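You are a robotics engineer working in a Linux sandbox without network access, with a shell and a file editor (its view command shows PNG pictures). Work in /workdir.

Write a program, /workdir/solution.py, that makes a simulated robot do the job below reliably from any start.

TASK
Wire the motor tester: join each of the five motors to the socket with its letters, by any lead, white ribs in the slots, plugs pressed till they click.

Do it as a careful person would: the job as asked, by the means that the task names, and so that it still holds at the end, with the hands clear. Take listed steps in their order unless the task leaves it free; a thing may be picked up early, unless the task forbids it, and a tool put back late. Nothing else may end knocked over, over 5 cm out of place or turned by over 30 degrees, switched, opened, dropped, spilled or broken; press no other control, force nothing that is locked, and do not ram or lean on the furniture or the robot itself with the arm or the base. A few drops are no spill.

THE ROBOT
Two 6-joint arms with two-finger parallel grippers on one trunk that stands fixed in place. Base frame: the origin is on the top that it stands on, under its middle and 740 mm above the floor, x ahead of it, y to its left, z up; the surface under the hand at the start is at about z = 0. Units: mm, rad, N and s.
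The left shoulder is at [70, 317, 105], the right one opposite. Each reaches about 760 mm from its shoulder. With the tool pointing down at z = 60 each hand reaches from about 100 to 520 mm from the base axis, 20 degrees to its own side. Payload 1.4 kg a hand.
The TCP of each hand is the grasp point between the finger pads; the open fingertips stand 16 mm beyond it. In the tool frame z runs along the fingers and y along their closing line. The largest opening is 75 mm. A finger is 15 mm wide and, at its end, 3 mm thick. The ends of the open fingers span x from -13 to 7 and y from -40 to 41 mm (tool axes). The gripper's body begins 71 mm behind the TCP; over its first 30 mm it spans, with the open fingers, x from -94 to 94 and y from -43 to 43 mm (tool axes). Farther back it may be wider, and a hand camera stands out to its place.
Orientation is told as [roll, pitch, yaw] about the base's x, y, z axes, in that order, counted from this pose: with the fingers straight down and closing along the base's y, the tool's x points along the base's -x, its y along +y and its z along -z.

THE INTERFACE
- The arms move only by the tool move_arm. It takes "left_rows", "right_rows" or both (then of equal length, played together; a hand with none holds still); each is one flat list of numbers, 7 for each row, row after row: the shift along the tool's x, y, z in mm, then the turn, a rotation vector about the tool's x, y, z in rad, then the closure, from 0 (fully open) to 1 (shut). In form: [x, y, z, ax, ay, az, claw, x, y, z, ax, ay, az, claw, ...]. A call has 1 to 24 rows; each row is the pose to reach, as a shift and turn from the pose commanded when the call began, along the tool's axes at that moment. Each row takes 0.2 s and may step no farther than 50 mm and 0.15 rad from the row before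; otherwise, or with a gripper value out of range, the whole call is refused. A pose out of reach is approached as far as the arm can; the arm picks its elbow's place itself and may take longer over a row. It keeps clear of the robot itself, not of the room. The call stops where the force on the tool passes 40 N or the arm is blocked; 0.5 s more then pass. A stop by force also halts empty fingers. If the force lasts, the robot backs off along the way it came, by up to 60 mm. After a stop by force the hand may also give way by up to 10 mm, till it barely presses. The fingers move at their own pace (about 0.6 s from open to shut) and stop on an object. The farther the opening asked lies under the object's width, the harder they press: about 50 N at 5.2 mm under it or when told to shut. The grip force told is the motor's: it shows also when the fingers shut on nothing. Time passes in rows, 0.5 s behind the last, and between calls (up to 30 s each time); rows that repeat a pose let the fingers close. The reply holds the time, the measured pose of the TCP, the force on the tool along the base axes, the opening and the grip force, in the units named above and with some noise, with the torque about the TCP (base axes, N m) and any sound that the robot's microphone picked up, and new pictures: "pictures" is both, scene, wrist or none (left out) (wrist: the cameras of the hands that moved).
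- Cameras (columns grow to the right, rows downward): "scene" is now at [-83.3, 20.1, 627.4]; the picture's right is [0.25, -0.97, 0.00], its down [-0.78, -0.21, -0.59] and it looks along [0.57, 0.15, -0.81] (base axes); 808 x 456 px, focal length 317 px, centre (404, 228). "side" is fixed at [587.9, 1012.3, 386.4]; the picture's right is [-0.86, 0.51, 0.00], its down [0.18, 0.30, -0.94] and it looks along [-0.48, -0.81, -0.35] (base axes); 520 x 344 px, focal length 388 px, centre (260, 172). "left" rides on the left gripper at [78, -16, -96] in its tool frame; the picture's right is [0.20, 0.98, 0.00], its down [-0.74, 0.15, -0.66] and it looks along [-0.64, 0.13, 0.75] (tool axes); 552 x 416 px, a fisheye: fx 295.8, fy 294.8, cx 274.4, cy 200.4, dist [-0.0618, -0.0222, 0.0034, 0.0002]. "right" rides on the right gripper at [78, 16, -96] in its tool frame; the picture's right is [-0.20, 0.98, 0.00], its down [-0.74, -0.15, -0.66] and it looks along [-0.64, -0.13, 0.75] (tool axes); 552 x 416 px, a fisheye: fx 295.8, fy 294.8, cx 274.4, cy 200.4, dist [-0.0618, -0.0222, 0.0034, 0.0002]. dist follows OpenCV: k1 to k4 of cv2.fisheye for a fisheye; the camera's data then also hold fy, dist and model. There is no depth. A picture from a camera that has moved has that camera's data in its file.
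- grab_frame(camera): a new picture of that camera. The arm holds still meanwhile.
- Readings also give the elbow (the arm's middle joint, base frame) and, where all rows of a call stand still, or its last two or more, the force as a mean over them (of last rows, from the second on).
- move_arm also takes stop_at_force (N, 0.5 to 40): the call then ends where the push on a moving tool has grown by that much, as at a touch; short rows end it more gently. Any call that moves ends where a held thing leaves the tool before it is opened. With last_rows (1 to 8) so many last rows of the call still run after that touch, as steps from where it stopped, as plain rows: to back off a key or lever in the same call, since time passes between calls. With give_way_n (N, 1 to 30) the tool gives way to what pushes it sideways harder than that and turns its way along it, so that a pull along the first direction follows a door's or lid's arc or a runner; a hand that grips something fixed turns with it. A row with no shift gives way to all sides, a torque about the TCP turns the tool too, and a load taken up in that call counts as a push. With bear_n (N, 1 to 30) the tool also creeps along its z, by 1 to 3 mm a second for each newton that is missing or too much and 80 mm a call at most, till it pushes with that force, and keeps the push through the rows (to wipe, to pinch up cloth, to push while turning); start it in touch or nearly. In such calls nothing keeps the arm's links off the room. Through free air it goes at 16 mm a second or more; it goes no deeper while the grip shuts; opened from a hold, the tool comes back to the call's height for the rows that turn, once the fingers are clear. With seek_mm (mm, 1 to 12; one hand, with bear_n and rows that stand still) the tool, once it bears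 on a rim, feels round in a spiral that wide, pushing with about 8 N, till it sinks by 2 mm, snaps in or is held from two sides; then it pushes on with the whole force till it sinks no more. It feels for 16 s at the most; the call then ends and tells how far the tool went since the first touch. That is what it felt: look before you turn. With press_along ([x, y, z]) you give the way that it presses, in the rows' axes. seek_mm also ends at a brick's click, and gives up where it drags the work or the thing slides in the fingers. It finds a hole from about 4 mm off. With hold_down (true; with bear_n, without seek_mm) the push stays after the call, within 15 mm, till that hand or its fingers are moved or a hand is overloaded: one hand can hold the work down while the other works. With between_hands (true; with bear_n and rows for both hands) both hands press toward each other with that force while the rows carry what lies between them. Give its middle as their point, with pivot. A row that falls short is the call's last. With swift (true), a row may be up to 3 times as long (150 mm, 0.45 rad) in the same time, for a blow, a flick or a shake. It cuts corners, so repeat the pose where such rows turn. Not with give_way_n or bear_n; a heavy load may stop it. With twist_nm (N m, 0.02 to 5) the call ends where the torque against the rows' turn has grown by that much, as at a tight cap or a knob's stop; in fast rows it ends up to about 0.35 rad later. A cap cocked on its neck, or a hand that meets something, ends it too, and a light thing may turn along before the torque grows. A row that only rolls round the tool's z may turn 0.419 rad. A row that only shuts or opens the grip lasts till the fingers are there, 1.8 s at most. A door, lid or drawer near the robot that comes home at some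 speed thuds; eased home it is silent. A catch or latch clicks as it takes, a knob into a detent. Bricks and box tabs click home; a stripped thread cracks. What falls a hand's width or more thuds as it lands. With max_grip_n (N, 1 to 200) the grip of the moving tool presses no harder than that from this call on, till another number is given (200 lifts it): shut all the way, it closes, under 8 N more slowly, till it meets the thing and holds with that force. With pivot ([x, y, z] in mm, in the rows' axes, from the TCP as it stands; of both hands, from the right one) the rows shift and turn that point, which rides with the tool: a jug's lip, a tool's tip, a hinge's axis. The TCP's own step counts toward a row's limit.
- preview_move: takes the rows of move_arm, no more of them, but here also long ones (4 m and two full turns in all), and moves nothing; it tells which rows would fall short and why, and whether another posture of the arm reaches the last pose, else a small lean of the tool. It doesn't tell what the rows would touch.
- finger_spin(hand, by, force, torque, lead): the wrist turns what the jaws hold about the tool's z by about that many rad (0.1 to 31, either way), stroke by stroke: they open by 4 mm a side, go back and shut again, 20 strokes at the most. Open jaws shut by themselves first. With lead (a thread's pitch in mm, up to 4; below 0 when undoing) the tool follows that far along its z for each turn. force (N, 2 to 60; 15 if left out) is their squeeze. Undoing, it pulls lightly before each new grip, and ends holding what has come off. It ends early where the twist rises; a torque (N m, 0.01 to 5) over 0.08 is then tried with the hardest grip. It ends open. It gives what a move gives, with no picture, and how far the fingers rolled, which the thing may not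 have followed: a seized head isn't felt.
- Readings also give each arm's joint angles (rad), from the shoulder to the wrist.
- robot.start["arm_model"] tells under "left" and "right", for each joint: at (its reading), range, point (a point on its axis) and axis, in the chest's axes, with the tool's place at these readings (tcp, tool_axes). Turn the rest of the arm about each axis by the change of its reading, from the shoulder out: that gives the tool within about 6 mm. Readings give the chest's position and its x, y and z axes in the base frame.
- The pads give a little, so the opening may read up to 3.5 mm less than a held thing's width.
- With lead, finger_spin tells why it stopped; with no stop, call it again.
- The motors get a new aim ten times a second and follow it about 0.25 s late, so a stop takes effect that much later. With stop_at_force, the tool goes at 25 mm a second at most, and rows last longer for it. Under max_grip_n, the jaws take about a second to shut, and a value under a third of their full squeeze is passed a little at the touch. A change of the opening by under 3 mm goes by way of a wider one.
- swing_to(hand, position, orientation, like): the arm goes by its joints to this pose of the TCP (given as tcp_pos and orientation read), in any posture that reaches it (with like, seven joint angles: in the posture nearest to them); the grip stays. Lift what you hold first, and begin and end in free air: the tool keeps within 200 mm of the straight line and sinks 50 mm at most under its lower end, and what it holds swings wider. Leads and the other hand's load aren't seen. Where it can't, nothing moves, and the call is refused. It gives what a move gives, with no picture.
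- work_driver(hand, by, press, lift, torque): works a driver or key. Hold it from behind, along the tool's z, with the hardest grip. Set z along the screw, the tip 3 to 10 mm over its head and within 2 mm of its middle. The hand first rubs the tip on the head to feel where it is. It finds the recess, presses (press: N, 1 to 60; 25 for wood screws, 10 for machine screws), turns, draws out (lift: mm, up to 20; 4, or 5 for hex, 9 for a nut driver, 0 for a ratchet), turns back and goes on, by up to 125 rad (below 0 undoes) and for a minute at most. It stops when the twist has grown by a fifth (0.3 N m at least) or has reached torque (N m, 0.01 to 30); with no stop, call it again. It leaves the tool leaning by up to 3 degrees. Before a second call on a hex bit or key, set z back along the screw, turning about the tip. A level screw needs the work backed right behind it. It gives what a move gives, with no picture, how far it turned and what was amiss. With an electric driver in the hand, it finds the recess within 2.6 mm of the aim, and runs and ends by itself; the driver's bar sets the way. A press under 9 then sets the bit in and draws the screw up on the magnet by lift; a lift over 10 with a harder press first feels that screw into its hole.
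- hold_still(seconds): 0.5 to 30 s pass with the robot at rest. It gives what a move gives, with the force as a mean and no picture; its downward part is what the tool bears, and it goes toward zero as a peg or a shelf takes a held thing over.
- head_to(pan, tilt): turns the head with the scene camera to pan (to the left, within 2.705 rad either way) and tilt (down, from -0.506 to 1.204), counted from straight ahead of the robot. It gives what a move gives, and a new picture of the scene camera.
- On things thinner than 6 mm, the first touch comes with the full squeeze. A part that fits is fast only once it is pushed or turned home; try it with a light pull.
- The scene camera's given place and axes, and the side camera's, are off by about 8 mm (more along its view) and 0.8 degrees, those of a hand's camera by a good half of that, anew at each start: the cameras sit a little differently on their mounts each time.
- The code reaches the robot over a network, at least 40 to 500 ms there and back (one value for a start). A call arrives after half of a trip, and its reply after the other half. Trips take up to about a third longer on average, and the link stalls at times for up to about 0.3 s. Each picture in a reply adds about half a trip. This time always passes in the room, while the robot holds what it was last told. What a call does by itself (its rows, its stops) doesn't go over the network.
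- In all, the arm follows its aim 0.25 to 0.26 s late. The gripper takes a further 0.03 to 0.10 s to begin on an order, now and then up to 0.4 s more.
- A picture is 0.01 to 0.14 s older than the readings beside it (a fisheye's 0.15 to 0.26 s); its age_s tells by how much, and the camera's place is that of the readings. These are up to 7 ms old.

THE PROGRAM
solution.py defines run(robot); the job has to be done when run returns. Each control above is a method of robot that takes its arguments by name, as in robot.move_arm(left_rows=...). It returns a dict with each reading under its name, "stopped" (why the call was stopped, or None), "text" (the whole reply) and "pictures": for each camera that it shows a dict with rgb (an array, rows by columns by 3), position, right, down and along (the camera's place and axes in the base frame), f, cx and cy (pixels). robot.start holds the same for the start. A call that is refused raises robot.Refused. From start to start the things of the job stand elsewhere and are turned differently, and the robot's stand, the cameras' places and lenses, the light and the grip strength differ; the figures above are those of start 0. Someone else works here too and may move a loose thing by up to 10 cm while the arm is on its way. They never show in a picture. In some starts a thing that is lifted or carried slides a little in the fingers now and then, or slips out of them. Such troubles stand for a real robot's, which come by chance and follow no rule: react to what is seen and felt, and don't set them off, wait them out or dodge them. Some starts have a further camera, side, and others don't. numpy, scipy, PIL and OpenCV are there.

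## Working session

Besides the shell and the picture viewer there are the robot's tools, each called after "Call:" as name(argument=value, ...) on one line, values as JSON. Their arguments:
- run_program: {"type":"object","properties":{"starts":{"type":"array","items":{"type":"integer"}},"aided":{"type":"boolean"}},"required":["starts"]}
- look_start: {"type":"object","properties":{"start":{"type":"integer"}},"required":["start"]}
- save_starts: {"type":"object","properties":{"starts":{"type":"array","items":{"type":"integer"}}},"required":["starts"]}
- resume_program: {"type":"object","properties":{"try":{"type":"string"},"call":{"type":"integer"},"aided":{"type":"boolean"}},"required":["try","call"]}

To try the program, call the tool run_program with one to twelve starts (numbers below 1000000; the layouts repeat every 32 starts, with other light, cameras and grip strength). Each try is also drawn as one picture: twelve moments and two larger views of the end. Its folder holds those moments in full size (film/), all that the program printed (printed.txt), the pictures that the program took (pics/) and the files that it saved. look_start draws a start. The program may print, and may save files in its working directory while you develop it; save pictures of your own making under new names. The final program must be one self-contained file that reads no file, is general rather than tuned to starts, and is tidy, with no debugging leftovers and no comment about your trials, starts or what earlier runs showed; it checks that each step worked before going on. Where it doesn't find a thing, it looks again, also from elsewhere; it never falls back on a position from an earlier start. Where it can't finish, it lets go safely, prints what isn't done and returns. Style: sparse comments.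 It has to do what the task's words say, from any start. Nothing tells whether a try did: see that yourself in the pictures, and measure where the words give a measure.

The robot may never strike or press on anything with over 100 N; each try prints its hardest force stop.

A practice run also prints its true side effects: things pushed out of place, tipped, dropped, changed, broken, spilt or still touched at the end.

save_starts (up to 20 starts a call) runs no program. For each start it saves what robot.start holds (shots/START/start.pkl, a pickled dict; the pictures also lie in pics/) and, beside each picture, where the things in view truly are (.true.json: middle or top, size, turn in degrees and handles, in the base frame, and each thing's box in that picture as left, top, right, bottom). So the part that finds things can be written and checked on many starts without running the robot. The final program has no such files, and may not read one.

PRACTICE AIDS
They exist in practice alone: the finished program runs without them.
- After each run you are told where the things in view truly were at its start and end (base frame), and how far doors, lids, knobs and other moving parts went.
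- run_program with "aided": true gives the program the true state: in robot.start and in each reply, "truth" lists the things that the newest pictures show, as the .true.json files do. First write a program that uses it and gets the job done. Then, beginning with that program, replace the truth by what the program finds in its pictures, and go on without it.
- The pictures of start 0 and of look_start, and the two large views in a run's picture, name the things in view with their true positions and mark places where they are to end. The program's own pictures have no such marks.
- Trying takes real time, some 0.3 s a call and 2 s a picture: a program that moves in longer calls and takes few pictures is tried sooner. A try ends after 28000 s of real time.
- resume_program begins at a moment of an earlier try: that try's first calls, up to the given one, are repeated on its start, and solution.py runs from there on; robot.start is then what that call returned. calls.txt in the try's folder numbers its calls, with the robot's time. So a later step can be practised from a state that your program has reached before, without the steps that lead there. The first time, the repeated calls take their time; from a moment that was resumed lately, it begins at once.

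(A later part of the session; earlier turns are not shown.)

```bash
cd /workdir && sed -n '421,$p' src/s6_job.py
```

```text
    def centre(self, colour, rim, swings, sweep):
        """Bring the nose just over the socket; gives its height. A sweep across the rim pushes off a lead that lies there."""
        arm, lag = self.arm, None
        if sweep is not None:
            start, end = (self.nose_at(rim + np.multiply(d, sweep) + 1.5 * UP, swings) for d in (-23, 14))
            arm.go([shifted(arm.tool, 10 * UP), shifted(start, 10 * UP), start], step=[10, 12, 5])
            arm.settle(start, 1.0)
            arm.go([end], step=6, free=False)
        for _ in range(4):
            if sweep is None:
                lag = arm.creep(self.nose_at(rim + 3 * UP, swings), lag)
            else:
                arm.go([self.nose_at(rim + 2 * UP, swings)], step=5, look=True)
            self.measure(colour)
            miss = apply(self.seen_tool, self.hold.nose) - rim
            dbg('  miss', miss, sweep)
            if norm(miss[:2]) < 1.2 and miss[2] > (0.5 if sweep is None else -3):
                break
        return miss[2]

    def approach(self, colour, hover):
        if self.sockets_of(colour):
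            self.arm.travel(hover, CLEAR_HEIGHT, look=True)
        else:
            self.trail(colour, hover)

    def press_in(self, colour, socket, swings, presses):
        """Centre the held plug over the socket, let it in gently, and press; whether it clicked.

        Where it stays on the rim, a lead may lie there: it is swept off, or the plug comes down anew from high up.
        """
        arm, sweeps, sweep = self.arm, list(SWEEPS), None
        rim = SOCKETS[socket] + [0, (0, 1.6, 0, -1.6)[self.hold.roll], 0]  # from its narrow side the rounded nose looks short
        arm.grip(0, max_grip_n=FIRM_GRIP)
        self.correction = np.eye(4)
        self.approach(colour, self.nose_at(rim + 16 * UP, swings))
        while presses:
            self.measure(colour)
            if not fits(self.hold.swing, swings, 12):
                break
            self.feel_rim(colour, rim, swings)
            arm.sink(self.centre(colour, rim, swings, sweep) + 7, rest=1)
            depth = rim[2] - apply(inv(self.correction) @ arm.tool, self.hold.nose)[2]
            dbg('  light', round(depth, 1), arm.reply['left_contact_force'])
            if depth > 2.0 and self.press([self.nose_at(rim - d * UP, swings) for d in (7, 10)], [8, 15]):
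                dbg('  pressed', True, apply(inv(self.correction) @ arm.tool, self.hold.nose) - rim, arm.reply['left_contact_force'], truth(self, colour))
                self.seated[socket] = colour
                self.release(socket)
                return True
            dbg('  pressed', False, apply(inv(self.correction) @ arm.tool, self.hold.nose) - rim, arm.reply['left_contact_force'], truth(self, colour))
            hover = self.nose_at(rim + 16 * UP, swings)
            arm.go([arm.tool, self.nose_at(rim + 4 * UP, swings), hover], step=8, look=True)
            if depth > 2.0 or not sweeps:
                presses, sweep = presses - 1, None
            else:
                sweep = sweeps.pop(0)
                if sweep is None:
                    self.approach(colour, hover)
        return False

    def release(self, socket):
        self.arm.go([self.arm.tool], forces=[-3 * UP], step=8)
        self.arm.pops += self.rise(self.let_go(), socket)[1] < 0.25

    def take_hold(self, socket, swing):
        """Grip the plug that stands in this socket; the fingers come in from behind, under the arch of its lead."""
        arm, hold = self.arm, Hold.by_tail(swing, 0)
        G = seated_pose(socket) @ inv(hold.pose)
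        arm.travel(arm.eased(shifted(G, [12, 0, 26])), CLEAR_HEIGHT, width=34, look=True)
        if self.rise(self.view(), socket)[1] < 0.25:
            del self.seated[socket]
            raise Failed('the plug is no longer in its socket')
        G = self.correction @ G
        arm.go([shifted(G, 18 * UP), G], step=8, width=28)
        arm.settle(G, 1.5)
        hold = Hold(apply(inv(arm.tool) @ self.correction, seated_pose(socket)[:3, 3]), swing, 0)
        arm.grip(0, max_grip_n=FIRM_GRIP)
        if not 13.5 < arm.width < 17.5:
            raise Failed(f'the fingers closed to {arm.width} mm')
        return hold

    def pull(self, socket, swings=()):
        """Draw the plug out of this socket, held with one of these swings if that can be."""
        arm, colour, here = self.arm, self.seated[socket], self.plan.swings(socket, 0)
        if not here:
            raise Failed('the socket is out of reach')
        hold = self.take_hold(socket, middle_swing([s for s in here if swings and fits(s, swings)] or here))
        G, pops = arm.tool, arm.pops
        del self.seated[socket]
        self.hold, self.carried = hold, colour
        try:
            arm.go([shifted(G, 3 * UP), shifted(G, 14 * UP), shifted(G, 35 * UP)], step=[6, 6, 12], forces=[12 * UP, 6 * UP, 0 * UP], look=True)
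        finally:
            if arm.pops == pops and arm.width < 10:
                self.seated[socket] = colour
            arm.pops = max(pops, arm.pops - 1)
        eye = arm.calibration.mount[:3, 3]
        self.hold = self.see_hold(colour, hold.nearby()).at_range(eye, norm(hold.nose - eye))

    def move(self, socket, target):
        colour, swings = self.seated[socket], self.plan.swings(target, 0)
        if not swings:
            raise Failed('the socket is out of reach')
        self.pull(socket, swings)
        if not self.press_in(colour, target, swings, 4):
            raise Failed('the plug does not click')

    def press_home(self, socket):
        """Press a seated plug down again; whether it had come loose."""
        self.take_hold(socket, middle_swing(self.plan.swings(socket, 0) or [0]))
        clicks = self.arm.clicks
        self.arm.go([shifted(self.arm.tool, -3 * UP)], step=3, forces=[-16 * UP], rest=2)
        self.release(socket)
        return self.arm.clicks > clicks

    def twisted(self, colour, P, side):
        """Whether, with this plug in the end socket on that side, the lead's other plug would hang over the tester."""
        others = [o - P[:3, 3] for o in self.sightings[colour] if 25 < norm(o - P[:3, 3]) < 150]
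        return bool(others) and min(others, key=norm) @ P[:3, 1] * side < 0

    def plug_in(self, colour, socket):
        """Seat a loose plug of this colour in the socket."""
        anchor = self.anchor(colour)
        found, side = self.find(colour, anchor), np.sign(SOCKETS[socket][1]) * (anchor is None)
        if all(self.twisted(colour, P, side) for P, _ in found):
            P = found[0][0]
            found += self.examine(colour, min((o for o in self.sightings[colour] if norm(o - P[:3, 3]) > 25), key=lambda o: norm(o - P[:3, 3])))
        options = [(self.plan.choose(P, socket, anchor), P, views) for P, views in found]
        options = [(grasp.cost + 1.5 * self.twisted(colour, P, side), grasp, P, views) for grasp, P, views in options if grasp]
        if not options:
            raise Awkward('the plug is out of reach')
        cost, grasp, P, views = min(options, key=lambda o: o[0])
        dbg('  grasp', round(cost, 2), round(deg(grasp.hold.swing)), grasp.hold.roll, cost < 5)
        if anchor is not None and cost > 2.8 + 0.4 * self.throws[colour]:
            raise Awkward('the plug lies badly')
        self.plan.tried.append(grasp.tool)
        rib_seen = self.pick(colour, P, views, grasp)
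        self.plan.tried.pop()
        wall = np.sign((SOCKETS[socket] if anchor is None else anchor)[1]) or 1
        for flip in (0, 2, 2) if self.hold.roll % 2 and not rib_seen else (0, 0):  # an unseen rib may be under the other finger
            self.hold = Hold(self.hold.middle, self.hold.swing, (self.hold.roll + flip) % 4)
            swings = self.plan.swings(socket, self.hold.roll)
            if not (swings and self.stand_up(colour, swings, wall)):
                raise Failed('the plug is held the wrong way')
            if self.press_in(colour, socket, swings, 2):
                return
        raise Failed('the plug does not click')

    def recover(self):
        """Put down what is in the hand, and get clear."""
        try:
            if self.hold and 10 < self.arm.width < 17.5:
                return self.lay_down()
        except (Failed, Blocked):
            pass
        try:
            self.let_go()
        except Blocked:
            pass

    def review(self):
        """Look at all plugs that are in, and press those that stand high or may be the ones heard to come loose.

        Tells whether all was in order.
        """
        arm, seen = self.arm, {socket: [] for socket in self.seated}
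        loose, arm.pops = arm.pops, 0
        for y in (140, 70, 0, -70, -140):
            self.visit((-20, y, 185), 180, width=70)
            view = self.view()
            for socket in seen:
                if abs(SOCKETS[socket][1] - y) < 115:
                    seen[socket].append(self.rise(view, socket))
        rises = {s: np.median([r for r, match in f if match > max(m for _, m in f) - 0.2]) for s, f in seen.items()}
        missing = [s for s, f in seen.items() if max(match for _, match in f) < 0.25]
        dbg('  review', loose, missing, {s[0][0] + str(s[1]): round(float(r), 1) for s, r in rises.items()})
        for socket in missing:
            del self.seated[socket]
        loose, in_order = loose - len(missing), not missing
        for socket in sorted(self.seated, key=rises.get, reverse=True):
            if loose > 0 or rises[socket] > 2.4 + self.pressed.count(socket):
                self.pressed.append(socket)
                loose, in_order = loose - self.press_home(socket), False
        return in_order

    def join(self, colour, motor, box, side):
        """Take the next step toward joining the motor to the box.

        The first plug waits in the motor at the end of the row, for only there does the second come to lie in the open.
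        """
        held = self.sockets_of(colour)
        if any(self.seated.get(s, colour) != colour for s in (motor, box)):
            raise Failed('another lead is in the way')
        end = motor if motor in END_SOCKETS.values() else END_SOCKETS[side]
        if len(held) == 2:
            self.move(*(s for s in held if s not in (motor, box)), *(s for s in (motor, box) if s not in held))
        elif held and self.setbacks < 2:
            self.plug_in(colour, motor if box in held else box)
            if held == [motor]:
                self.press_home(motor)
        elif self.seated.get(end, colour) != colour:
            self.pull(end)
            self.lay_down()
            return
        elif held:
            self.setbacks = 0
            self.move(held[0], end)
        else:
            self.plug_in(colour, end)
        self.setbacks = 0

    def assign(self):
        """(colour, motor, box, side) for each motor: the inner ones first, with the leads that lie where room is needed."""
        for place in sorted(SEARCH, key=lambda s: s[0][0]):
            if all(self.sightings.values()):
                break
            self.visit(*place)
            self.view()
        places = {colour: np.array(seen[:2] or [np.zeros(3)]) for colour, seen in self.sightings.items()}
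        dbg({c: np.round(s).tolist() for c, s in self.sightings.items()}, 'foot', self.arm.foot)
        pairs = [[s for s in SOCKETS if self.names[s] == name] for name in NAMES]
        jobs = []
        for motor, box in sorted(pairs, key=lambda p: (p[0] in END_SOCKETS.values(), abs(SOCKETS[p[1]][1]), SOCKETS[p[1]][1])):
            side = int(np.sign(SOCKETS[motor if motor in END_SOCKETS.values() else box][1])) or 1
            colour = min(places, key=lambda c: norm(places[c] - LANDING * [1, side, 1], axis=1).min())
            del places[colour]
            jobs.append((colour, motor, box, side))
        return jobs

    def wire(self):
        """Join all motors; gives the letters of those that are not joined."""
        jobs, reviewed = self.assign(), False
        failures = {job: 0 for job in jobs}
        while True:
            left = [job for job in jobs if set(self.sockets_of(job[0])) != set(job[1:3])]
            job = next((job for job in left if failures[job] < ATTEMPTS), None)
            dbg('==', job, self.sockets_of(job and job[0]), 't', self.arm.reply['clock'], 'call', ncall())
            if not job and reviewed and not self.arm.pops or sum(failures.values()) > 4 * ATTEMPTS:
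                return [self.names[job[1]] for job in left]
            try:
                reviewed = False
                if not job or self.arm.pops:
                    reviewed = self.review()
                else:
                    self.join(*job)
            except (Failed, Blocked) as trouble:
                job = job or jobs[-1]
                # print(f'{self.names[job[1]]}, {job[0]} lead: {trouble}')  # restore
                dbg('  !!', trouble)
                failures[job] += 1
                self.setbacks += 1 + isinstance(trouble, Awkward)
                if not isinstance(trouble, Awkward):
                    self.recover()

    def park(self):
        self.arm.travel(self.arm.eased(pose(leaning([-1, -1], 0), (-40, 290, 240))), 240)


def run(robot):
    try:
        job = Wiring(robot)
    except (Failed, Blocked) as trouble:
        return print('Nothing is wired:', trouble)
    try:  # dbg
        print('open', job.wire())
        job.park()
    except TimeUp: pass  # dbg
    except Exception: import traceback; dbg(traceback.format_exc()); print('CRASH')  # dbg
    finish(job)  # dbg
```

```bash
cd /workdir && cat src/s4_arm.py
```

```text
# ---------------------------------------------------------------- the arm
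JOINTS = [0, 1, 3, 4, 5, 6]
FRICTION = np.array([5.0, 9.0, 10.0, 7.0, 7.0, 7.0]) / 1000
STIFFNESS = np.array([80.0, 80, 80, 10, 10, 10]) * 1000
MASSES = [(1, 0.8), (1, 0.4), (2, 0.5), (2, 0.4), (3, 0.4), (5, 0.9)]
AHEAD = np.array([0, 0.45, 1.26, 1.45, np.pi / 2, 0])
LEAST_BEND, MOST_RECLINE = 0.6, 0.9


class Chain:
    """The left arm's kinematics as its motors read them, in the base frame."""

    def __init__(self, start):
        model, chest = start['arm_model']['left'], np.array(start['chest position'], float)
        self.zero, self.range, self.points, self.axes = (np.array(model[k], float)[JOINTS] for k in ('at', 'range', 'point', 'axis'))
        self.points += chest
        self.axes /= norm(self.axes, axis=1, keepdims=True)
        self.tool = pose(axes(np.array(model['tool_axes'][0]), model['tool_axes'][2]), chest + model['tcp'])

    def links(self, q):
        M, A, P = np.eye(4), [], []
        for axis, point, angle in zip(self.axes, self.points, q - self.zero):
            A.append(M[:3, :3] @ axis)
            P.append(M[:3, :3] @ point + M[:3, 3])
            R = rot(axis * angle)
            M = M @ pose(R, point - R @ point)
        return M @ self.tool, np.array(A), np.array(P)

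    def forward(self, q):
        return self.links(q)[0]

    def inverse(self, G, q):
        """Joint angles near q that give G, whatever the joints' ranges; None if there are none."""
        for _ in range(40):
            M, A, P = self.links(q)
            miss = np.r_[(G[:3, 3] - M[:3, 3]) / 200, rotvec(G[:3, :3] @ M[:3, :3].T)]
            if np.abs(miss).max() < 1e-4:
                return q
            J = np.vstack([np.cross(A, M[:3, 3] - P).T / 200, A.T])
            step = np.linalg.solve(J.T @ J + 1e-4 * np.eye(6), J.T @ miss)
            q = q + step * min(1, 0.5 / np.abs(step).max())
        return None

    def seed(self, G):
        """Joint angles to start the search for G from."""
        out = np.arctan2(*(G[:3, 3] - self.points[0])[1::-1])
        return np.array([-out, 0.2, 1.9, 1.2, np.pi / 2, (np.arctan2(G[1, 0], G[0, 0]) - out) % (2 * np.pi) - np.pi])

    def room(self, q):
        """How much nearer (mm) the hand may come to its own arm and that arm's foot."""
        M, _, (base, shoulder, elbow, *_) = self.links(q)
        lens, bracket, palm = apply(M, [[78, -16, -96], [55, -16, -120], [-30, 0, -50]])
        foot = base * [1, 1, 0]
        return min(norm(lens - shoulder) - 70, from_segment(bracket, shoulder, elbow) - 84,
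                   from_segment(palm, foot, foot + 105 * UP) - 129, from_segment(palm, foot + [0, -60, 40], foot + [0, 60, 40]) - 118)

    def slack(self, q):
        """Distance of the joints from their nearest stop, from a nearly straight elbow and from leaning far back."""
        return min((q - self.range[:, 0]).min(), (self.range[:, 1] - q).min(), q[..., 2].min() - LEAST_BEND,
                   q[..., 1].min() + MOST_RECLINE)

    def load(self, q):
        """Rough torque of the arm's own weight at each joint."""
        M, A, P = self.links(q)
        centres = [(P[1] + P[2]) / 2, P[2], (P[2] + P[3]) / 2, P[3], P[4], apply(M, [0, 0, -110])]
        levers = np.array(centres)[:, None] - P
        weights = np.array([[m * (k <= last) for k in range(6)] for last, m in MASSES]) * 9.81e-3
        return (weights * (levers[..., 0] * A[:, 1] - levers[..., 1] * A[:, 0])).sum(0)


class Calibration:
    """Where the tool and its camera truly are, fitted to the hand camera's views of the tester.

    Unknowns: the base's pose, the joints' offsets, their sag under load and the camera's mount.
    """
    MEAN = np.r_[0, 0, 0, 0, -0.018, 0, np.zeros(6), 0.001, 0.003, 0.007, 0.015, np.zeros(6)]
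    SPREAD = np.r_[20, 12, 5, 0.008, 0.008, 0.03, 0.01, 0.015, 0.025, 0.07, 0.035, 0.035,
                   0.0005, 0.002, 0.005, 0.006, 0.8, 0.8, 0.8, 0.007, 0.007, 0.007]
    SCATTER = np.diag(np.repeat([0.5, 0.0025], 3) ** 2)

    def __init__(self, chain, board, mount):
        self.chain, self.board, self.first_mount, self.views = chain, board, mount, []
        self.adopt(np.zeros(len(self.MEAN)))

    def unpack(self, x):
        mount = self.first_mount @ pose(rot(x[19:22]))
        return inv(self.board) @ twist(x[:6]), x[6:12], np.r_[0, x[12:16], 0], shifted(mount, x[16:19])

    def adopt(self, x):
        self.x = x
        self.base, self.offsets, self.sag, self.mount = self.unpack(x)
        self.zeroing = (self.chain.forward(AHEAD) - inv(self.base) @ self.tool(AHEAD))[:3, 3] * [1, 1, 0]

    def tool(self, q):
        return self.base @ self.chain.forward(q + self.offsets + self.sag * self.chain.load(q))

    def joints(self, G):
        G = inv(self.base) @ G
        true = self.chain.inverse(G, self.chain.seed(G))
        return None if true is None else true - self.offsets - self.sag * self.chain.load(true - self.offsets)

    def postures(self, G):
        """The angles for G as they are read and as the joints truly take them; None if there are none.

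        They differ, for the readings are shifted so as to agree with the tool's place straight ahead of the arm.
        """
        q = self.joints(G)
        true = None if q is None else self.chain.inverse(shifted(inv(self.base) @ G, self.zeroing), q + self.offsets)
        return None if true is None else np.array([q, true])

    def add(self, q, X, information):
        values, vectors = np.linalg.eigh(information @ np.linalg.inv(np.eye(6) + self.SCATTER @ information))
        self.views.append((q, self.chain.load(q), inv(X), (vectors * np.sqrt(np.maximum(values, 0))).T))
        self.views = self.views[:8] + self.views[8:][-24:]

        def residual(x):
            base, offsets, sag, mount = self.unpack(x)
            misses = [root @ untwist(inv(base @ self.chain.forward(q + offsets + sag * load) @ mount) @ seen)
                      for q, load, seen, root in self.views]
            return np.r_[np.ravel(misses), (x - self.MEAN) / self.SPREAD]
        few = len(self.views) < 5
        self.adopt(gauss_newton(residual, self.x, 6 * len(self.views), 30 if few else 3, 4 if few else 1)[0])


class Blocked(Exception):
    """The arm was stopped or could not get where it was sent."""


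class Arm:
    def __init__(self, robot, board):
        self.robot, self.chain, self.clicks, self.pops = robot, Chain(robot.start), 0, 0
        self.read(robot.start)
        self.command, self.claw = self.q, 1 - min(self.width, 75) / 75
        self.lag = np.array([-FRICTION, FRICTION])
        mount = inv(self.chain.forward(self.q)) @ camera_pose(robot.start['pictures']['left'])
        self.calibration = Calibration(self.chain, board, mount)
        self.synchronise()

    def read(self, reply):
        R = Rotation.from_euler('xyz', reply['left_orientation']).as_matrix() @ np.diag([-1.0, 1, -1])
        q = np.array(reply['left_joint angles'])[JOINTS]
        exact = self.chain.inverse(pose(R, reply['left_tcp_pos']), q)
        self.q = q if exact is None else exact
        self.width, self.reply = reply['left_grip_width'], reply
        self.picture = reply['pictures'].get('left')
        self.clicks += str(reply.get('heard')).count('snap')
        self.pops += str(reply.get('heard')).count('pop')

    def synchronise(self):
        """Make the commanded pose, from which rows count, the one that was last read."""
        self.command, out = self.q, unit((self.chain.forward(self.q)[:3, 3] - self.chain.points[0]) * [1, 1, 0])
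        for shift in (0 * UP, 5 * (UP + out), 20 * (UP + out), 50 * UP):
            G = shifted(self.chain.forward(self.q), shift)
            q = self.chain.inverse(G, self.q)
            try:
                self.read(self.robot.swing_to(hand='left', position=G[:3, 3].tolist(), orientation=self.reply['left_orientation'],
                                              like=self.reply['left_joint angles']))
                self.command = self.q if q is None else q
                return
            except self.robot.Refused:
                dbg('swing refused')
                continue

    @property
    def tool(self):
        return self.calibration.tool(self.q)

    @property
    def foot(self):
        return apply(self.calibration.base, self.chain.points[0]) * [1, 1, 0]

    def slack(self, G):
        """How far (rad) the arm is from its limits with the tool at G; below 0 if it can't get there."""
        Q = self.calibration.postures(G)
        return -1 if Q is None or self.chain.room(Q[0]) < 0 else self.chain.slack(Q)

    def reaches(self, G, slack=0.03):
        return self.slack(G) > slack

    def eased(self, G):
        """A pose near G that the arm can take."""
        for _ in range(40):
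            Q, out = self.calibration.postures(G), unit((G[:3, 3] - self.foot) * [1, 1, 0])
            if (apply(G, [0, 0, -200]) - self.foot) @ out < 300 and (Q is None or Q[:, 1].min() < -0.6):
                G = shifted(G, 10 * out)
                continue
            if Q is None or Q[:, 2].min() < LEAST_BEND + 0.04:
                G = pose(rot(np.cross(out, UP) * 0.08) @ G[:3, :3], G[:3, 3] - 6 * out)
                continue
            over, room = Q[:, 3].max() - self.chain.range[3, 1], self.chain.room(Q[0])
            if over > -0.035:
                G = pose(rot(np.cross(out, UP) * (0.6 * over + 0.03)) @ G[:3, :3], G[:3, 3])
            elif room < 4:
                G = shifted(G, out * (8 - room))
            else:
                break
        return G

    def follow(self, path, width=None, look=False, rest=0, **options):
        """Run through these joint angles."""
        if width is not None:
            self.claw = 1 - min(width, 75) / 75
        path = list(path) + [path[-1]] * (rest + 2 * look)
        while path:
            part, path = path[:24], path[24:]
            back = inv(self.chain.forward(self.command))
            rows = [float(v) for q in part for v in (*untwist(back @ self.chain.forward(q)), self.claw)]
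            self.read(self.robot.move_arm(left_rows=rows, pictures='wrist' if look and not path else 'none', **options))
            self.command = part[-1]
            if self.reply['stopped'] or 'out of reach' in self.reply['text']:
                stopped, picture = self.reply['stopped'], self.picture
                short = norm((self.chain.forward(self.q) - self.chain.forward(self.command))[:3, 3])
                dbg('  short', short, stopped, self.tool[:3, 3])
                self.synchronise()
                self.picture = picture
                if stopped or short > 18:
                    raise Blocked(stopped or 'out of reach')

    def between(self, a, b, step=35.0, turn=0.13):
        """Joint angles from a to b, close enough to each other to be rows."""
        n = 1
        while True:
            path = [a + (b - a) * k / n for k in range(n + 1)]
            poses = [self.chain.forward(q) for q in path]
            moves = np.array([untwist(inv(u) @ v) for u, v in zip(poses, poses[1:])])
            over = max(norm(moves[:, :3], axis=1).max() / step, norm(moves[:, 3:], axis=1).max() / turn)
            if over <= 1:
                return path[1:]
            n = max(n + 1, int(n * over))

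    def aim(self, q, start, force):
        """The command that brings the soft joints from `start` to rest at q, with the fingertips exerting this force."""
        M, A, P = self.chain.links(q + self.calibration.offsets)
        torque = np.cross(A, apply(M, [0, 0, 30]) - P) @ (force @ self.calibration.base[:3, :3])
        rising = np.clip((q - start) / 0.003 + 0.5, 0, 1)
        return self.within(q + (1 - rising) * self.lag[0] + rising * self.lag[1] + torque / STIFFNESS)

    def within(self, q):
        return np.clip(q, self.chain.range[:, 0] + 0.004, self.chain.range[:, 1] - 0.004)

    def go(self, poses, step=35.0, turn=0.13, forces=None, free=True, **options):
        """Move through these poses of the tool; step and turn, per row, may be given for each of them.

        A move that ends in free air tells how far each joint trails its command.
        """
        path, last, n, ways = [self.command], self.q, len(poses), np.zeros(6)
        for G, force, s, t in zip(poses, np.zeros((n, 3)) if forces is None else forces, *np.broadcast_arrays(step, turn, range(n))[:2]):
            q = self.calibration.joints(G)
            if q is None or norm(q - self.within(q)) > 0.1:
                raise Blocked('out of reach')
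            path += self.between(path[-1], self.aim(q, last, force), s, t)
            last, ways = q, q - last
        self.follow(path[1:], **options)
        dbg('    go', 'q', (self.q * 1000).round(), 'way', (ways * 1000).round(), 'lag', ((self.command - self.q) * 1000).round(1), 'err', (self.tool - poses[-1])[:3, 3], 'F' * (forces is not None))
        if free and forces is None:
            for k, sign in enumerate((-1, 1)):
                lag = sign * np.clip(sign * (self.command - self.q), 0.3 * FRICTION, 4 * FRICTION)
                self.lag[k] = np.where(sign * ways > 0.002, lag, self.lag[k])

    def settle(self, G, tolerance, free=True):
        for _ in range(2):
            if norm(apply(self.tool, [0, 0, 12]) - apply(G, [0, 0, 12])) > tolerance:
                self.go([G], step=5, free=free)

    def creep(self, G, lag=None):
        """Come down to G with each joint turning the same way every time, and look; gives how far the joints trail."""
        q, above = (self.calibration.joints(M) for M in (G, shifted(G, 7 * UP)))
        if q is None or above is None:
            raise Blocked('out of reach')
        way = np.where(q > above - 0.002, 1, -1)
        end = q + (np.where(way > 0, self.lag[1], self.lag[0]) if lag is None else lag)
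        back = end - way * (np.maximum(np.abs(q - above), 0.01) + 2.2 * FRICTION)
        self.follow(self.between(self.command, self.within(back), 12) + self.between(self.within(back), self.within(end), 5), look=True)
        dbg('    creep', 'lag', ((self.command - self.q) * 1000).round(1), 'err', (self.tool - G)[:3, 3])
        return self.command - self.q if lag is None else (self.command - self.q + lag) / 2

    def sink(self, depth, **options):
        """Lower the command by this much."""
        q, below = (self.calibration.joints(shifted(self.tool, -d * UP)) for d in (0, depth))
        self.follow(self.between(self.command, self.within(self.command + below - q), 4), **options)

    def route(self, G, height):
        """Poses that lead up from here, across at this height, and to above G."""
        ends = [self.eased(shifted(M, UP * max(0, height - M[2, 3]))) for M in (self.tool, G)]
        a, b = (self.calibration.joints(M) for M in ends)
        if a is None or b is None:
            raise Blocked('out of reach')
        n = int(np.abs(b - a).max() / 0.45) + 1
        across = [self.calibration.tool(a + (b - a) * k / n) for k in range(1, n)]
        return [ends[0]] + [self.eased(shifted(M, UP * max(0, height - M[2, 3]))) for M in across] + [ends[1]]

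    def travel(self, G, height, **options):
        poses = self.route(G, height)
        self.go(poses + [G], step=[45] * len(poses) + [25], turn=0.14, **options)

    def grip(self, width, **options):
        self.follow([self.command], width=width, rest=1, **options)
```

```bash
cd /workdir && cat src/s3_plug.py; cat src/dbg.py; cat L T A X; cat /tmp/x.py
```

```text
# ---------------------------------------------------------------- plugs and fingers
PLUG = [block((-6.3, 6.3), (-8.05, 8.05), (-16, 6), 1.25), block((-4.1, 4.1), (-6.9, 6.9), (6, 16), 0.4),
        block((0, 5.7), (-1.6, 1.6), (6, 16))]
RELIEF = block((-3.2, 3.2), (-3.2, 3.2), (-26, -16), 1.75)
RIB = np.array([[6.35, y, z] for y in (-1.83, 1.83) for z in (-14.75, 5.2)])

def finger(width, side, sections=((16, -4.6, 2.76), (-2, -20.8, 5.9))):
    return np.array([[x, side * (width / 2 + y), z] for z, back, thick in sections for x in (6.55, back) for y in (0.1, thick)])

def finger_hulls(cam, X, width, sides=(-1, 1)):
    return [hull(cam, apply(X, finger(width, side, sections))) for side in sides
            for sections in (((16, -4.6, 2.76), (-2, -20.8, 5.9)), ((-2, -20.8, 5.9), (-55, -55, 26)))]

def fit_fingers(cam, rgb, X, width, bench):
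    """Pose of the tool in the camera's frame from the outlines of the fingertips, and the share of them found."""
    image = rgb.astype(np.float32)
    dark = np.clip((0.5 - image[..., 0] / bench[0]) / 0.15 + 0.5, 0, 1).astype(np.float32)
    def edge_points(X, side):
        P, N = outline(cam, X, [finger(width, side)], step=1.5)
        return P[P[:, 2] > -1.9], N[P[:, 2] > -1.9]
    shifts = np.stack(np.meshgrid(np.arange(-28, 29.0), np.arange(-28, 29.0)), -1).reshape(-1, 1, 2)
    tips, seen = np.array([[6.5, side * (width / 2 + 1), 14] for side in (-1, 1)]), []
    for side, tip in zip((-1, 1), tips):
        P, N = edge_points(X, side)
        U = project(cam, apply(X, P))
        score = (sample(dark, U - 1.5 * N + shifts) - sample(dark, U + 2 * N + shifts)).mean(1)
        seen.append(project(cam, apply(X, tip)) + shifts[score.argmax(), 0])
    place = lambda x: pose(rot(x[3:]), np.zeros(3)) @ X @ pose(p=x[:3])
    prior = lambda x: x * [0.05, 0.05, 0.05, 60, 60, 60]
    x = gauss_newton(lambda x: np.r_[(project(cam, apply(place(x), tips)) - seen).ravel(), prior(x) * 3], np.zeros(6), 0, 1)[0]
    for reach in (4, 2, 2):
        P, N = (np.concatenate(v) for v in zip(*[edge_points(place(x), side) for side in (-1, 1)]))
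        U = project(cam, apply(place(x), P))
        at, strength = find_edges(image, dark, U, N, reach)
        k = strength > 0.5
        E = (U + at[:, None] * N)[k]
        x, r, _ = gauss_newton(lambda x: np.r_[((project(cam, apply(place(x), P[k])) - E) * N[k]).sum(1), prior(x)], x, k.sum(), 0.5)
    return place(x), (np.abs(r[:-6]) < 0.6).sum() / len(P)


def halves(U):
    """The pixels of a patch, parted along the shortest straight cut near its middle."""
    cuts = [(d, at) for d in (U @ heading(a)[:2] for a in rad(np.arange(0, 180, 15))) for at in np.percentile(d, [40, 45, 50, 55, 60])]
    d, at = min(cuts, key=lambda c: np.exp(-(c[0] - c[1]) ** 2 / 4).sum())
    return U[d < at], U[d >= at]


class View:
    """A picture with the pose of its camera and the outlines of what hides part of it."""

    def __init__(self, cam, C, bench, hidden=()):
        self.cam, self.C, self.X, self.bench, self.hidden = cam, C, inv(C), bench, hidden
        self.image, self.likes = cam['rgb'].astype(np.float32), {}

    def like(self, colour):
        if colour not in self.likes:
            self.likes[colour] = likeness(self.image, colour, self.bench).astype(np.float32)
        return self.likes[colour]

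    def pixels(self, P):
        return project(self.cam, apply(self.X, P))

    def shows(self, p):
        """Whether the point is well within the picture and not behind a finger."""
        u = self.pixels(p)
        return norm(u - [self.cam['cx'], self.cam['cy']]) < 260 and 20 < u[1] < 290 and all(outside(h, u) > 10 for h in self.hidden)

    def patches(self, colour):
        """Where patches of this colour and of about a plug's size are, if they lie on something; the likeliest first."""
        mask = cv2.morphologyEx(np.uint8(self.like(colour) > 0.5), cv2.MORPH_OPEN, np.ones((3, 3), np.uint8))
        mask = cv2.morphologyEx(mask, cv2.MORPH_CLOSE, np.ones((9, 9), np.uint8))
        count, labels, stats, _ = cv2.connectedComponentsWithStats(mask)
        found = []
        for label in (k for k in range(1, count) if stats[k, cv2.CC_STAT_AREA] >= 25):
            U = np.argwhere(labels == label)[:, ::-1]
            parts = [self.located(U)]
            if 720 < parts[0][0] < 1700:
                parts = [self.located(half) for half in halves(U)]
            found += [(abs(np.log(size / 480)), p) for size, p in parts if 80 < size < 1500]
        return [p for _, p in sorted(found, key=lambda f: f[0])]

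    def located(self, U):
        """The area (mm2) and place of what these pixels show, if it lies on something."""
        eye, d = self.C[:3, 3], self.C[:3, :3] @ ray(self.cam, U.mean(0))
        line = eye + np.arange(60.0, 700, 2)[:, None] * d
        p = line[np.argmax(line[:, 2] < support(line) + 8)]
        return (d[2] < -0.3) * len(U) * (norm(p - eye) / self.cam['f']) ** 2, p

    def plug_edges(self, colour, P, reach):
        """Points on the outlines of the plug, its rib and its lead's root; their normals, their pixels, and whether they grow."""
        X, like, found = self.X @ P, self.like(colour), []
        facing = -X[:3, :3].T @ unit(X[:3, 3])
        marks = [([RIB], min(reach, 3))] * int(facing[0] > 0.3) + [([RELIEF], reach)] * int(facing[2] < -0.25)
        body = hull(self.cam, apply(X, PLUG[0]))
        for parts, span in [(PLUG, reach)] + marks:
            points, N = outline(self.cam, X, parts, self.hidden, 2.0 if parts[0] is not RELIEF else 1.0)
            if len(points):
                U, whole = project(self.cam, apply(X, points)), parts is PLUG
                at, strength = find_edges(self.image, like if whole else 1 - like, U, N, span)
                keep = (strength > 0.35) & (whole | (outside(body, U + N) < 0))
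                found.append(np.c_[points, N, U + at[:, None] * N, np.full(len(at), whole)][keep])
        return np.concatenate(found + [np.zeros((0, 8))])

    def plug_match(self, colour, P):
        """0..1: how well the picture shows a plug of this colour with the pose P."""
        X, S = self.X @ P, 3
        U = project(self.cam, apply(X, np.concatenate(PLUG + [RELIEF])))
        low, high = np.maximum(U.min(0) - 6, 0).astype(int), np.minimum(U.max(0) + 7, self.image.shape[1::-1]).astype(int)
        if (high - low).min() < 8:
            return 0.0

        def mask(outlines):
            m = np.zeros(((high - low) * S)[::-1], np.uint8)
            for U in outlines:
                cv2.fillConvexPoly(m, np.int32(((U - low + 0.5) * S - 0.5) * 16), 255, shift=4)
            return cv2.resize(m, tuple(high - low), interpolation=cv2.INTER_AREA) / 255.0
        body, rib, relief = (mask(hull(self.cam, apply(X, V))[1] for V in parts) for parts in (PLUG, [RIB], [RELIEF]))
        rib *= -X[:3, 0] @ apply(X, RIB[0]) > 0
        if X[:3, 2] @ apply(X, [0, 0, -16]) > 0:
            body *= 1 - relief
        relief *= 1 - body
        shown = 1 - mask(h[1] for h in self.hidden)
        box = slice(low[1], high[1]), slice(low[0], high[0])
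        like, want = self.like(colour)[box] * shown, body * (1 - rib) * shown
        near = cv2.dilate(np.uint8(body > 0.5), np.ones((9, 9), np.uint8))
        light = self.image[box].max(-1) / self.bench[0]
        cable = (light < 0.4) & (like < 0.5)
        weight = (near + 2 * cv2.dilate(rib, np.ones((3, 3)))) * np.minimum(np.clip(light / 0.08 - 1, 0.2, 1), 1 - 0.5 * cable)
        overlap = (np.minimum(like, want) * weight).sum() / ((np.maximum(like, want) * weight).sum() + 20)
        return overlap * (0.85 + 0.15 * (((light < 0.42) * relief * shown).sum() + 2) / ((relief * shown).sum() + 4))

    def rib_evidence(self, colour, P):
        """Above 0 if the white rib shows where the pose P has it, below 0 if it should and doesn't."""
        X = self.X @ P
        facing = -X[:3, 0] @ unit(apply(X, [6.3, 0, -5]))
        U = project(self.cam, apply(X, [[[6.3, y, z] for z in np.linspace(-13, 3, 9)] for y in (0, -4.6, 4.6)]))
        shown = np.all([outside(h, U[0]) > 1 for h in self.hidden] + [np.ones(9, bool)], 0)
        if facing < 0.15 or shown.sum() < 4:
            return 0.0
        I = sample(self.image, U)[:, shown]
        pale = I.min(-1) / (I.max(-1) + 4)
        brighter = I[0].min(-1) > I[1:].min((0, 2)) + 4
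        return min(1, (facing - 0.15) / 0.25) * (np.mean(np.clip((pale[0] - pale[1:].min(0)) / 0.25, 0, 1) * brighter) - 0.5)


def fit_plug(views, colour, place, x, prior, reaches=(6, 3, 2, 2)):
    """Fit x so that a plug with the pose place(x) lies on its edges in the views. Gives x and how well it matches.

    The first view counts as exact; the others may be off by a pixel or two.
    """
    n = len(x)
    x = np.r_[x, np.zeros(2 * len(views) - 1)]

    def poses(x):
        P = place(x[:n])
        return [P] + [shifted(P, v.C[:3, :2] @ d) for v, d in zip(views[1:], x[n + 1:].reshape(-1, 2))]
    for reach in reaches:
        edges = [v.plug_edges(colour, P, reach) for v, P in zip(views, poses(x))]
        count = sum(len(e) for e in edges)
        if count < 10:
            return x[:n], 0.0

        def residual(x):
            gaps = [((v.pixels(apply(P, e[:, :3])) - e[:, 5:7]) * e[:, 3:5]).sum(1) + x[n] * e[:, 7]
                    for v, P, e in zip(views, poses(x), edges)]
            return np.concatenate(gaps + [prior(x[:n]), x[n:n + 1] * 3, x[n + 1:] * 1.5])
        x = gauss_newton(residual, x, count, 0.25 * reach, 2)[0]
    matches, ribs = zip(*[(v.plug_match(colour, P), v.rib_evidence(colour, P)) for v, P in zip(views, poses(x))])
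    return x[:n], np.mean(matches) + 0.12 * np.mean(ribs) + 0.05 * max(0, *ribs)


SKIN = np.concatenate([V[:8] + t * (V[8:] - V[:8]) for V in PLUG[:2] for t in (0, 0.33, 0.67, 1)])


def height_over_support(P):
    points = apply(P, SKIN)
    return (points[:, 2] - support(points, 2)).min()


def slid(view, P, height):
    """The pose P moved along the line of sight to this height."""
    d = P[:3, 3] - view.C[:3, 3]
    return shifted(P, d * (height - P[2, 3]) / d[2])


def refit_plug(views, colour, P, stiffness=(0.02, 0.02, 0.02, 2, 2, 2), contact=0.6, reaches=(6, 3, 2, 2), afloat=0.0):
    """The best pose near P. Pictures tell distance poorly, so the plug is drawn toward what it would lie on."""
    floor = support(apply(P, SKIN), 2) + afloat

    def prior(x):
        gap = (apply(P @ twist(x), SKIN)[:, 2] - floor).min()
        return np.r_[x * stiffness, contact * 8 * np.tanh(gap / 8) if gap > 0 else contact * gap]
    x, match = fit_plug(views, colour, lambda x: P @ twist(x), np.zeros(6), prior, reaches)
    P = P @ twist(x)
    return P, match - 0.4 * max(0, P[2, 2] - 0.25)


def rolled(P, angle):
    return P @ pose(rot([0, 0, angle]))


def guess_plug(view, colour, p):
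    """A few poses, with different axes, that suit the patch at p."""
    guesses = [pose(rot([0, 0, yaw]) @ rot([0, dip, 0]) @ axes(UP, [1, 0, 0]) @ rot([0, 0, roll]), p)
               for yaw in rad(np.arange(0, 360, 20)) for dip in rad([0, 30, 60]) for roll in rad([0, 90])]
    guesses = [slid(view, P, P[2, 3] - np.clip(height_over_support(P), -14, 9)) for P in guesses]
    guesses.sort(key=lambda P: -view.plug_match(colour, P))
    guesses = guesses[:6] + [P @ pose(rot([np.pi, 0, 0])) for P in guesses[:2]]
    fits = sorted((refit_plug([view], colour, P, reaches=(6, 3, 2)) for P in guesses), key=lambda f: -f[1])
    return distinct_axes(fits)


def distinct_axes(fits):
    kept = []
    for P, match in fits:
        if match > fits[0][1] - 0.12 and all(P[:3, 2] @ Q[:3, 2] < np.cos(rad(18)) for Q in kept):
            kept.append(P)
    return kept[:3]


def identify_plug(views, colour, guesses):
    """Poses near these, with any roll, and how well each matches the views; the best first."""
    fits = [refit_plug(views, colour, P, reaches=(7, 4, 2)) for P in guesses] if len(views) > 1 else [(P, 0) for P in guesses]
    fits = sorted(fits, key=lambda f: -f[1])[:2]
    fits = [refit_plug(views, colour, rolled(P, roll), reaches=(4, 2, 2))
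            for k, (P, _) in enumerate(fits) for roll in rad(np.arange(0, 360, 90 if k else 45))]
    return sorted(fits, key=lambda f: -f[1])


def plain_to_see(views, colour, fits):
    """Whether the best of these fits has its rib in sight and no rival."""
    P, match = fits[0]
    rival = max([m for Q, m in fits if norm(rotvec(P[:3, :3].T @ Q[:3, :3])) > rad(40)], default=0)
    return match > max(0.7, rival + 0.04) and max(v.rib_evidence(colour, P) for v in views) > 0.2


class Hold:
    """How a plug sits between the fingers: its middle, its swing about the closing line, and its roll in quarter turns."""
    HINGES = np.array([[2.5, 0.0, -15.3], [4.2, 0.0, -15.3]] * 2)
    SLIDE = np.array([2.0, 0.0, -2.5])

    def __init__(self, middle, swing, roll):
        self.middle, self.swing, self.roll = np.array(middle, float), swing, roll
        self.pose = pose(rot([0, swing, 0]) @ rot([0, 0, roll * np.pi / 2]), middle)
        self.nose = apply(self.pose, [0, 0, 16])
        self.tip = self.middle + rot([0, swing, 0]) @ [(5.7, 6.9, 4.1, 6.9)[roll], 0, 16]
        self.width = 12.6 if roll % 2 else 16.1

    @classmethod
    def by_tail(cls, swing, roll, depth=4.0):
        """The hold from which the plug turns upright into the middle of the pads."""
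        side = np.clip(swing / rad(30), -1, 1)
        return cls([2 * max(side, 0) - 1, 0, depth] - rot([0, swing, 0]) @ (cls.HINGES[roll] * [side, 0, 1]), swing, roll)

    def nearby(self, slides=(0, -4, 4), swings=(0,)):
        """Holds into which this one may have slipped."""
        return [Hold(self.swung(self.swing + s).middle + [d, 0, 0], self.swing + s, self.roll) for d in slides for s in swings]

    def tilted(self, turns):
        """Holds with the nose where it is, and the swing greater by these turns."""
        return [Hold(self.nose - rot([0, self.swing + t, 0]) @ [0, 0, 16], self.swing + t, self.roll) for t in turns]

    def at_range(self, eye, distance):
        """The hold that looks like this one from the eye, with the nose at this distance."""
        return Hold(self.middle - self.nose + eye + distance * unit(self.nose - eye), self.swing, self.roll)

    def swung(self, swing):
        """The hold after a push on the nose: the plug turns about its tail, and slides a little."""
        turn = swing - self.swing
        hinge = self.middle + rot([0, self.swing, 0]) @ self.HINGES[self.roll]
        return Hold(hinge + rot([0, turn, 0]) @ (self.middle - hinge) + min(turn, 0) * self.SLIDE, swing, self.roll)

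    def tamped(self):
        """The hold after the upright plug is pushed up into the middle of the pads."""
        return Hold(self.middle + max(0, self.middle[2] - 20) * np.array([0.15, 0, -1]), self.swing, self.roll)


def fit_hold(view, colour, guesses):
    """The best hold near any of these, from a view in the tool's frame, and how well it matches.

    A plug that lies across the line of sight hardly shows its swing, so there the guess counts for more.
    """
    fits = []
    for g in guesses:
        stiffness = [0.05, 1.5, 2.0, 80 if g.swing > rad(35) else 8, 10, 10]

        def place(x):
            R = rot([0, g.swing + x[3], 0]) @ rot([x[4], 0, 0]) @ rot([0, 0, g.roll * np.pi / 2 + x[5]])
            return pose(R, (g.middle - 12 * g.pose[:3, 2]) * [1, 0, 1] + x[:3] + 12 * R[:, 2])
        x, match = fit_plug([view], colour, place, np.zeros(6), lambda x: x * stiffness)
        swing = g.swing + x[3]
        fits.append((Hold(apply(place(x), [0, 0, 16]) - rot([0, swing, 0]) @ [0, 0, 16], swing, g.roll), match))
    return max(fits, key=lambda f: f[1] - 0.12 * abs(f[0].swing - guesses[0].swing))


import pickle as _pickle, time as _time
np.set_printoptions(suppress=True,precision=1,linewidth=250)
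_log=[]; _snaps=[]; _n=[0]; CAP=1e9
class TimeUp(BaseException): pass
def dbg(*a):
    open('log.txt','a').write(' '.join(str(x) for x in a)+'\n')
def deg(x): return np.degrees(x)
def ncall(): return _n[0]
_read=Arm.read
def _read2(self,reply):
    _read(self,reply); _n[0]+=reply is not self.robot.start
    if reply.get('heard'): dbg('  HEARD',reply['heard'],'call',_n[0])
    if reply['clock']>CAP and self.width>40: raise TimeUp()
Arm.read=_read2
def truths(job,col):
    B=inv(pose(None,np.r_[np.round((job.arm.calibration.board[:2,3]-[297,270])/50)*50+[297,270],0]))
    return [(apply(B,t['centre']),t['yaw'],t['tilt']) for t in job.arm.reply.get('truth',[]) if t['name']==col+' lead plug']
def truth(job,col):
    return ' '.join(f"<{c.round()} y{y:.0f} t{t}>" for c,y,t in truths(job,col))
def true_hold(job,col):
    T=[apply(inv(job.arm.tool),t[0]) for t in truths(job,col)]
    return 'T'+str(min(T,key=norm).round()) if T else ''
def draw(v,P,r=45,s=3,text='',parts=None):
    m=v.pixels(P[:3,3]).round().astype(int); im=cv2.copyMakeBorder(np.ascontiguousarray(v.cam['rgb'][...,::-1]),r,r,r,r,0); m=np.clip(m,0,np.array(v.cam['rgb'].shape[1::-1])-1)
    t=cv2.resize(im[m[1]:m[1]+2*r,m[0]:m[0]+2*r],None,fx=s,fy=s,interpolation=cv2.INTER_CUBIC); X=v.X@P; t=(255*(t/255.)**.75).astype(np.uint8)
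    for V in parts or PLUG+[RELIEF]+[RIB]*int(-X[:3,0]@X[:3,3]>0):
        h=hull(v.cam,apply(X,V)); cv2.polylines(t,[np.int32(((h[1]-m+r+.5)*s-.5)*16)],True,(0,255,255),1,cv2.LINE_AA,4)
    cv2.putText(t,text,(3,14),0,.45,(255,255,255),1); return t
def snap(v,P,text,job,col):
    n=len(_snaps); _snaps.append(n); cv2.imwrite(f'snap{n:03d}.jpg',draw(v,P,s=2,text=f'{n} {text}')); dbg('      snap',n)
    d=dict(n=n,text=text,cam={k:x for k,x in v.cam.items() if k!='rgb'},call=_n[0],C=v.C,bench=v.bench,hidden=v.hidden,P=P,colour=col,truth=truths(job,col),
           tool=job.arm.tool,seen=getattr(job,'seen_tool',None),width=job.arm.width,seated=dict(job.seated),mount=job.arm.calibration.mount,clock=job.arm.reply['clock'])
    _pickle.dump(d,open('views.pkl','ab'))
def finish(job):
    print('seated',len(job.seated),'t',job.arm.reply['clock']); dbg('END seated',len(job.seated),'t',job.arm.reply['clock'])
    job.robot.grab_frame(camera='scene')
    try: job.robot.grab_frame(camera='side')
    except Exception: pass
#!/bin/bash
python3 lg3.py "$@" | sed 's/ vset \[[^]]*\]\( T\[[^]]*\]\)\?//g; s/ vend \[[^]]*\]\( T\[[^]]*\]\)\?/ v/g; s/ vault \[[^]]*\] [-0-9]* [-0-9]* goal / V/g; s/; the comm[^!]*//g; s/ pivg-\?[0-9]*//g; s/(T[-0-9,]*)//g; s/ n\.[0-9]*//g; s/ down\[[^]]*\]/ /g; s/ wall\[[^]]*\]-\?[0-9]* / w/g; s/ F[0-9]\b//g; s/ t-\?[0-9]\b//g; s/ f-\?[0-9]*\.[0-9]//g; s/OK\[[^]]*\]/OK/g; s/ rise[-0-9]*\/0\.[6-9][0-9]*//g' | cut -c1-${W:-260}
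#!/bin/bash
# only the steps that were not clean
W=2000 ./L "$@" | python3 -c "
import sys,re
for l in sys.stdin:
    l=l.rstrip()
    if l.startswith('###') or '!!' in l or 'NO' in l or 'END' in l or 'None' in l or len(re.findall(' wt',l))>1 or 'thr' in l and 'POP' in l and 0:
        l=re.sub(r'stopped in row \d+ \(left hand\): ','',l); l=re.sub(r'short [\d.]+ [^[]*','short',l); l=re.sub(r' laid \[.*?\] T\[.*?\]','',l); l=re.sub(r'(mS? )+',lambda m:'m%d%s '%(m[0].count('m'),'S'*('S' in m[0])),l); l=re.sub(r'H-?\d+,-?\d+s','s',l)
        print(l[:${W:-300}])
"
#!/bin/bash
# all B steps and all troubled steps
W=2000 ./L "$@" | python3 -c "
import sys,re
for l in sys.stdin:
    l=l.rstrip()
    if l.startswith('###') or '!!' in l or 'NO' in l or 'END' in l or re.match(r'\w\[\w\d\] ',l):
        l=re.sub(r'stopped in row \d+ \(left hand\): ','',l); l=re.sub(r'short [\d.]+ [^[]*','short',l); l=re.sub(r' laid \[.*?\] T\[.*?\]','',l); l=re.sub(r'(mS? )+',lambda m:'m%d%s '%(m[0].count('m'),'S'*('S' in m[0])),l); l=re.sub(r'H-?\d+,-?\d+s','s',l); l=re.sub(r' c\d+ ',' ',l)
        print(l[:${W:-300}])
"
#!/bin/bash
python3 lgx.py $1 $2 $3 $4 | sed 's/np.float[0-9]*//g' | tr '\n' '|' | sed 's/|snap/ #/g' | tr '|' '\n' | python3 -c "
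import sys,re,numpy as np
last=None
for l in sys.stdin:
    T=re.findall(r'<\[.*?>',l)
    if len(T)>1:
        prev=globals().get('prev',[]); keep=[t for t in T if not re.search(r'\[5[56] -?1[34]\d (69|70)\]',t)] or T[:1]
        for t in T:
            if t not in keep: l=l.replace(t,'')
    l=re.sub(r' w [\d.]+ [\d.]+','',l); print(re.sub(' +',' ',l.strip())[:160])
"
CAP=420
import os
VAULTED=[0,1,3]
_st=int(os.getcwd().split('start')[-1]) if 'start' in os.getcwd() else 0
if _st in (0,15,30,13): THROWS[0]=(-85,255,-70)
if _st in (6,1,9,2): THROWS[0]=(-85,262,0)
_choose=Planner.choose
def _choose2(self,P,socket,anchor):
    g=_choose(self,P,socket,anchor)
    if anchor is not None:
        o=[self.grasp(P,r,SWINGS[(SWINGS<rad(-30))&(SWINGS>rad(-71))]) for r in (0,1,3)]
        o=[x for x in o if x and x.cost<2.7]
        if o: return min(o,key=lambda x:x.cost)
    return g
Planner.choose=_choose2
```

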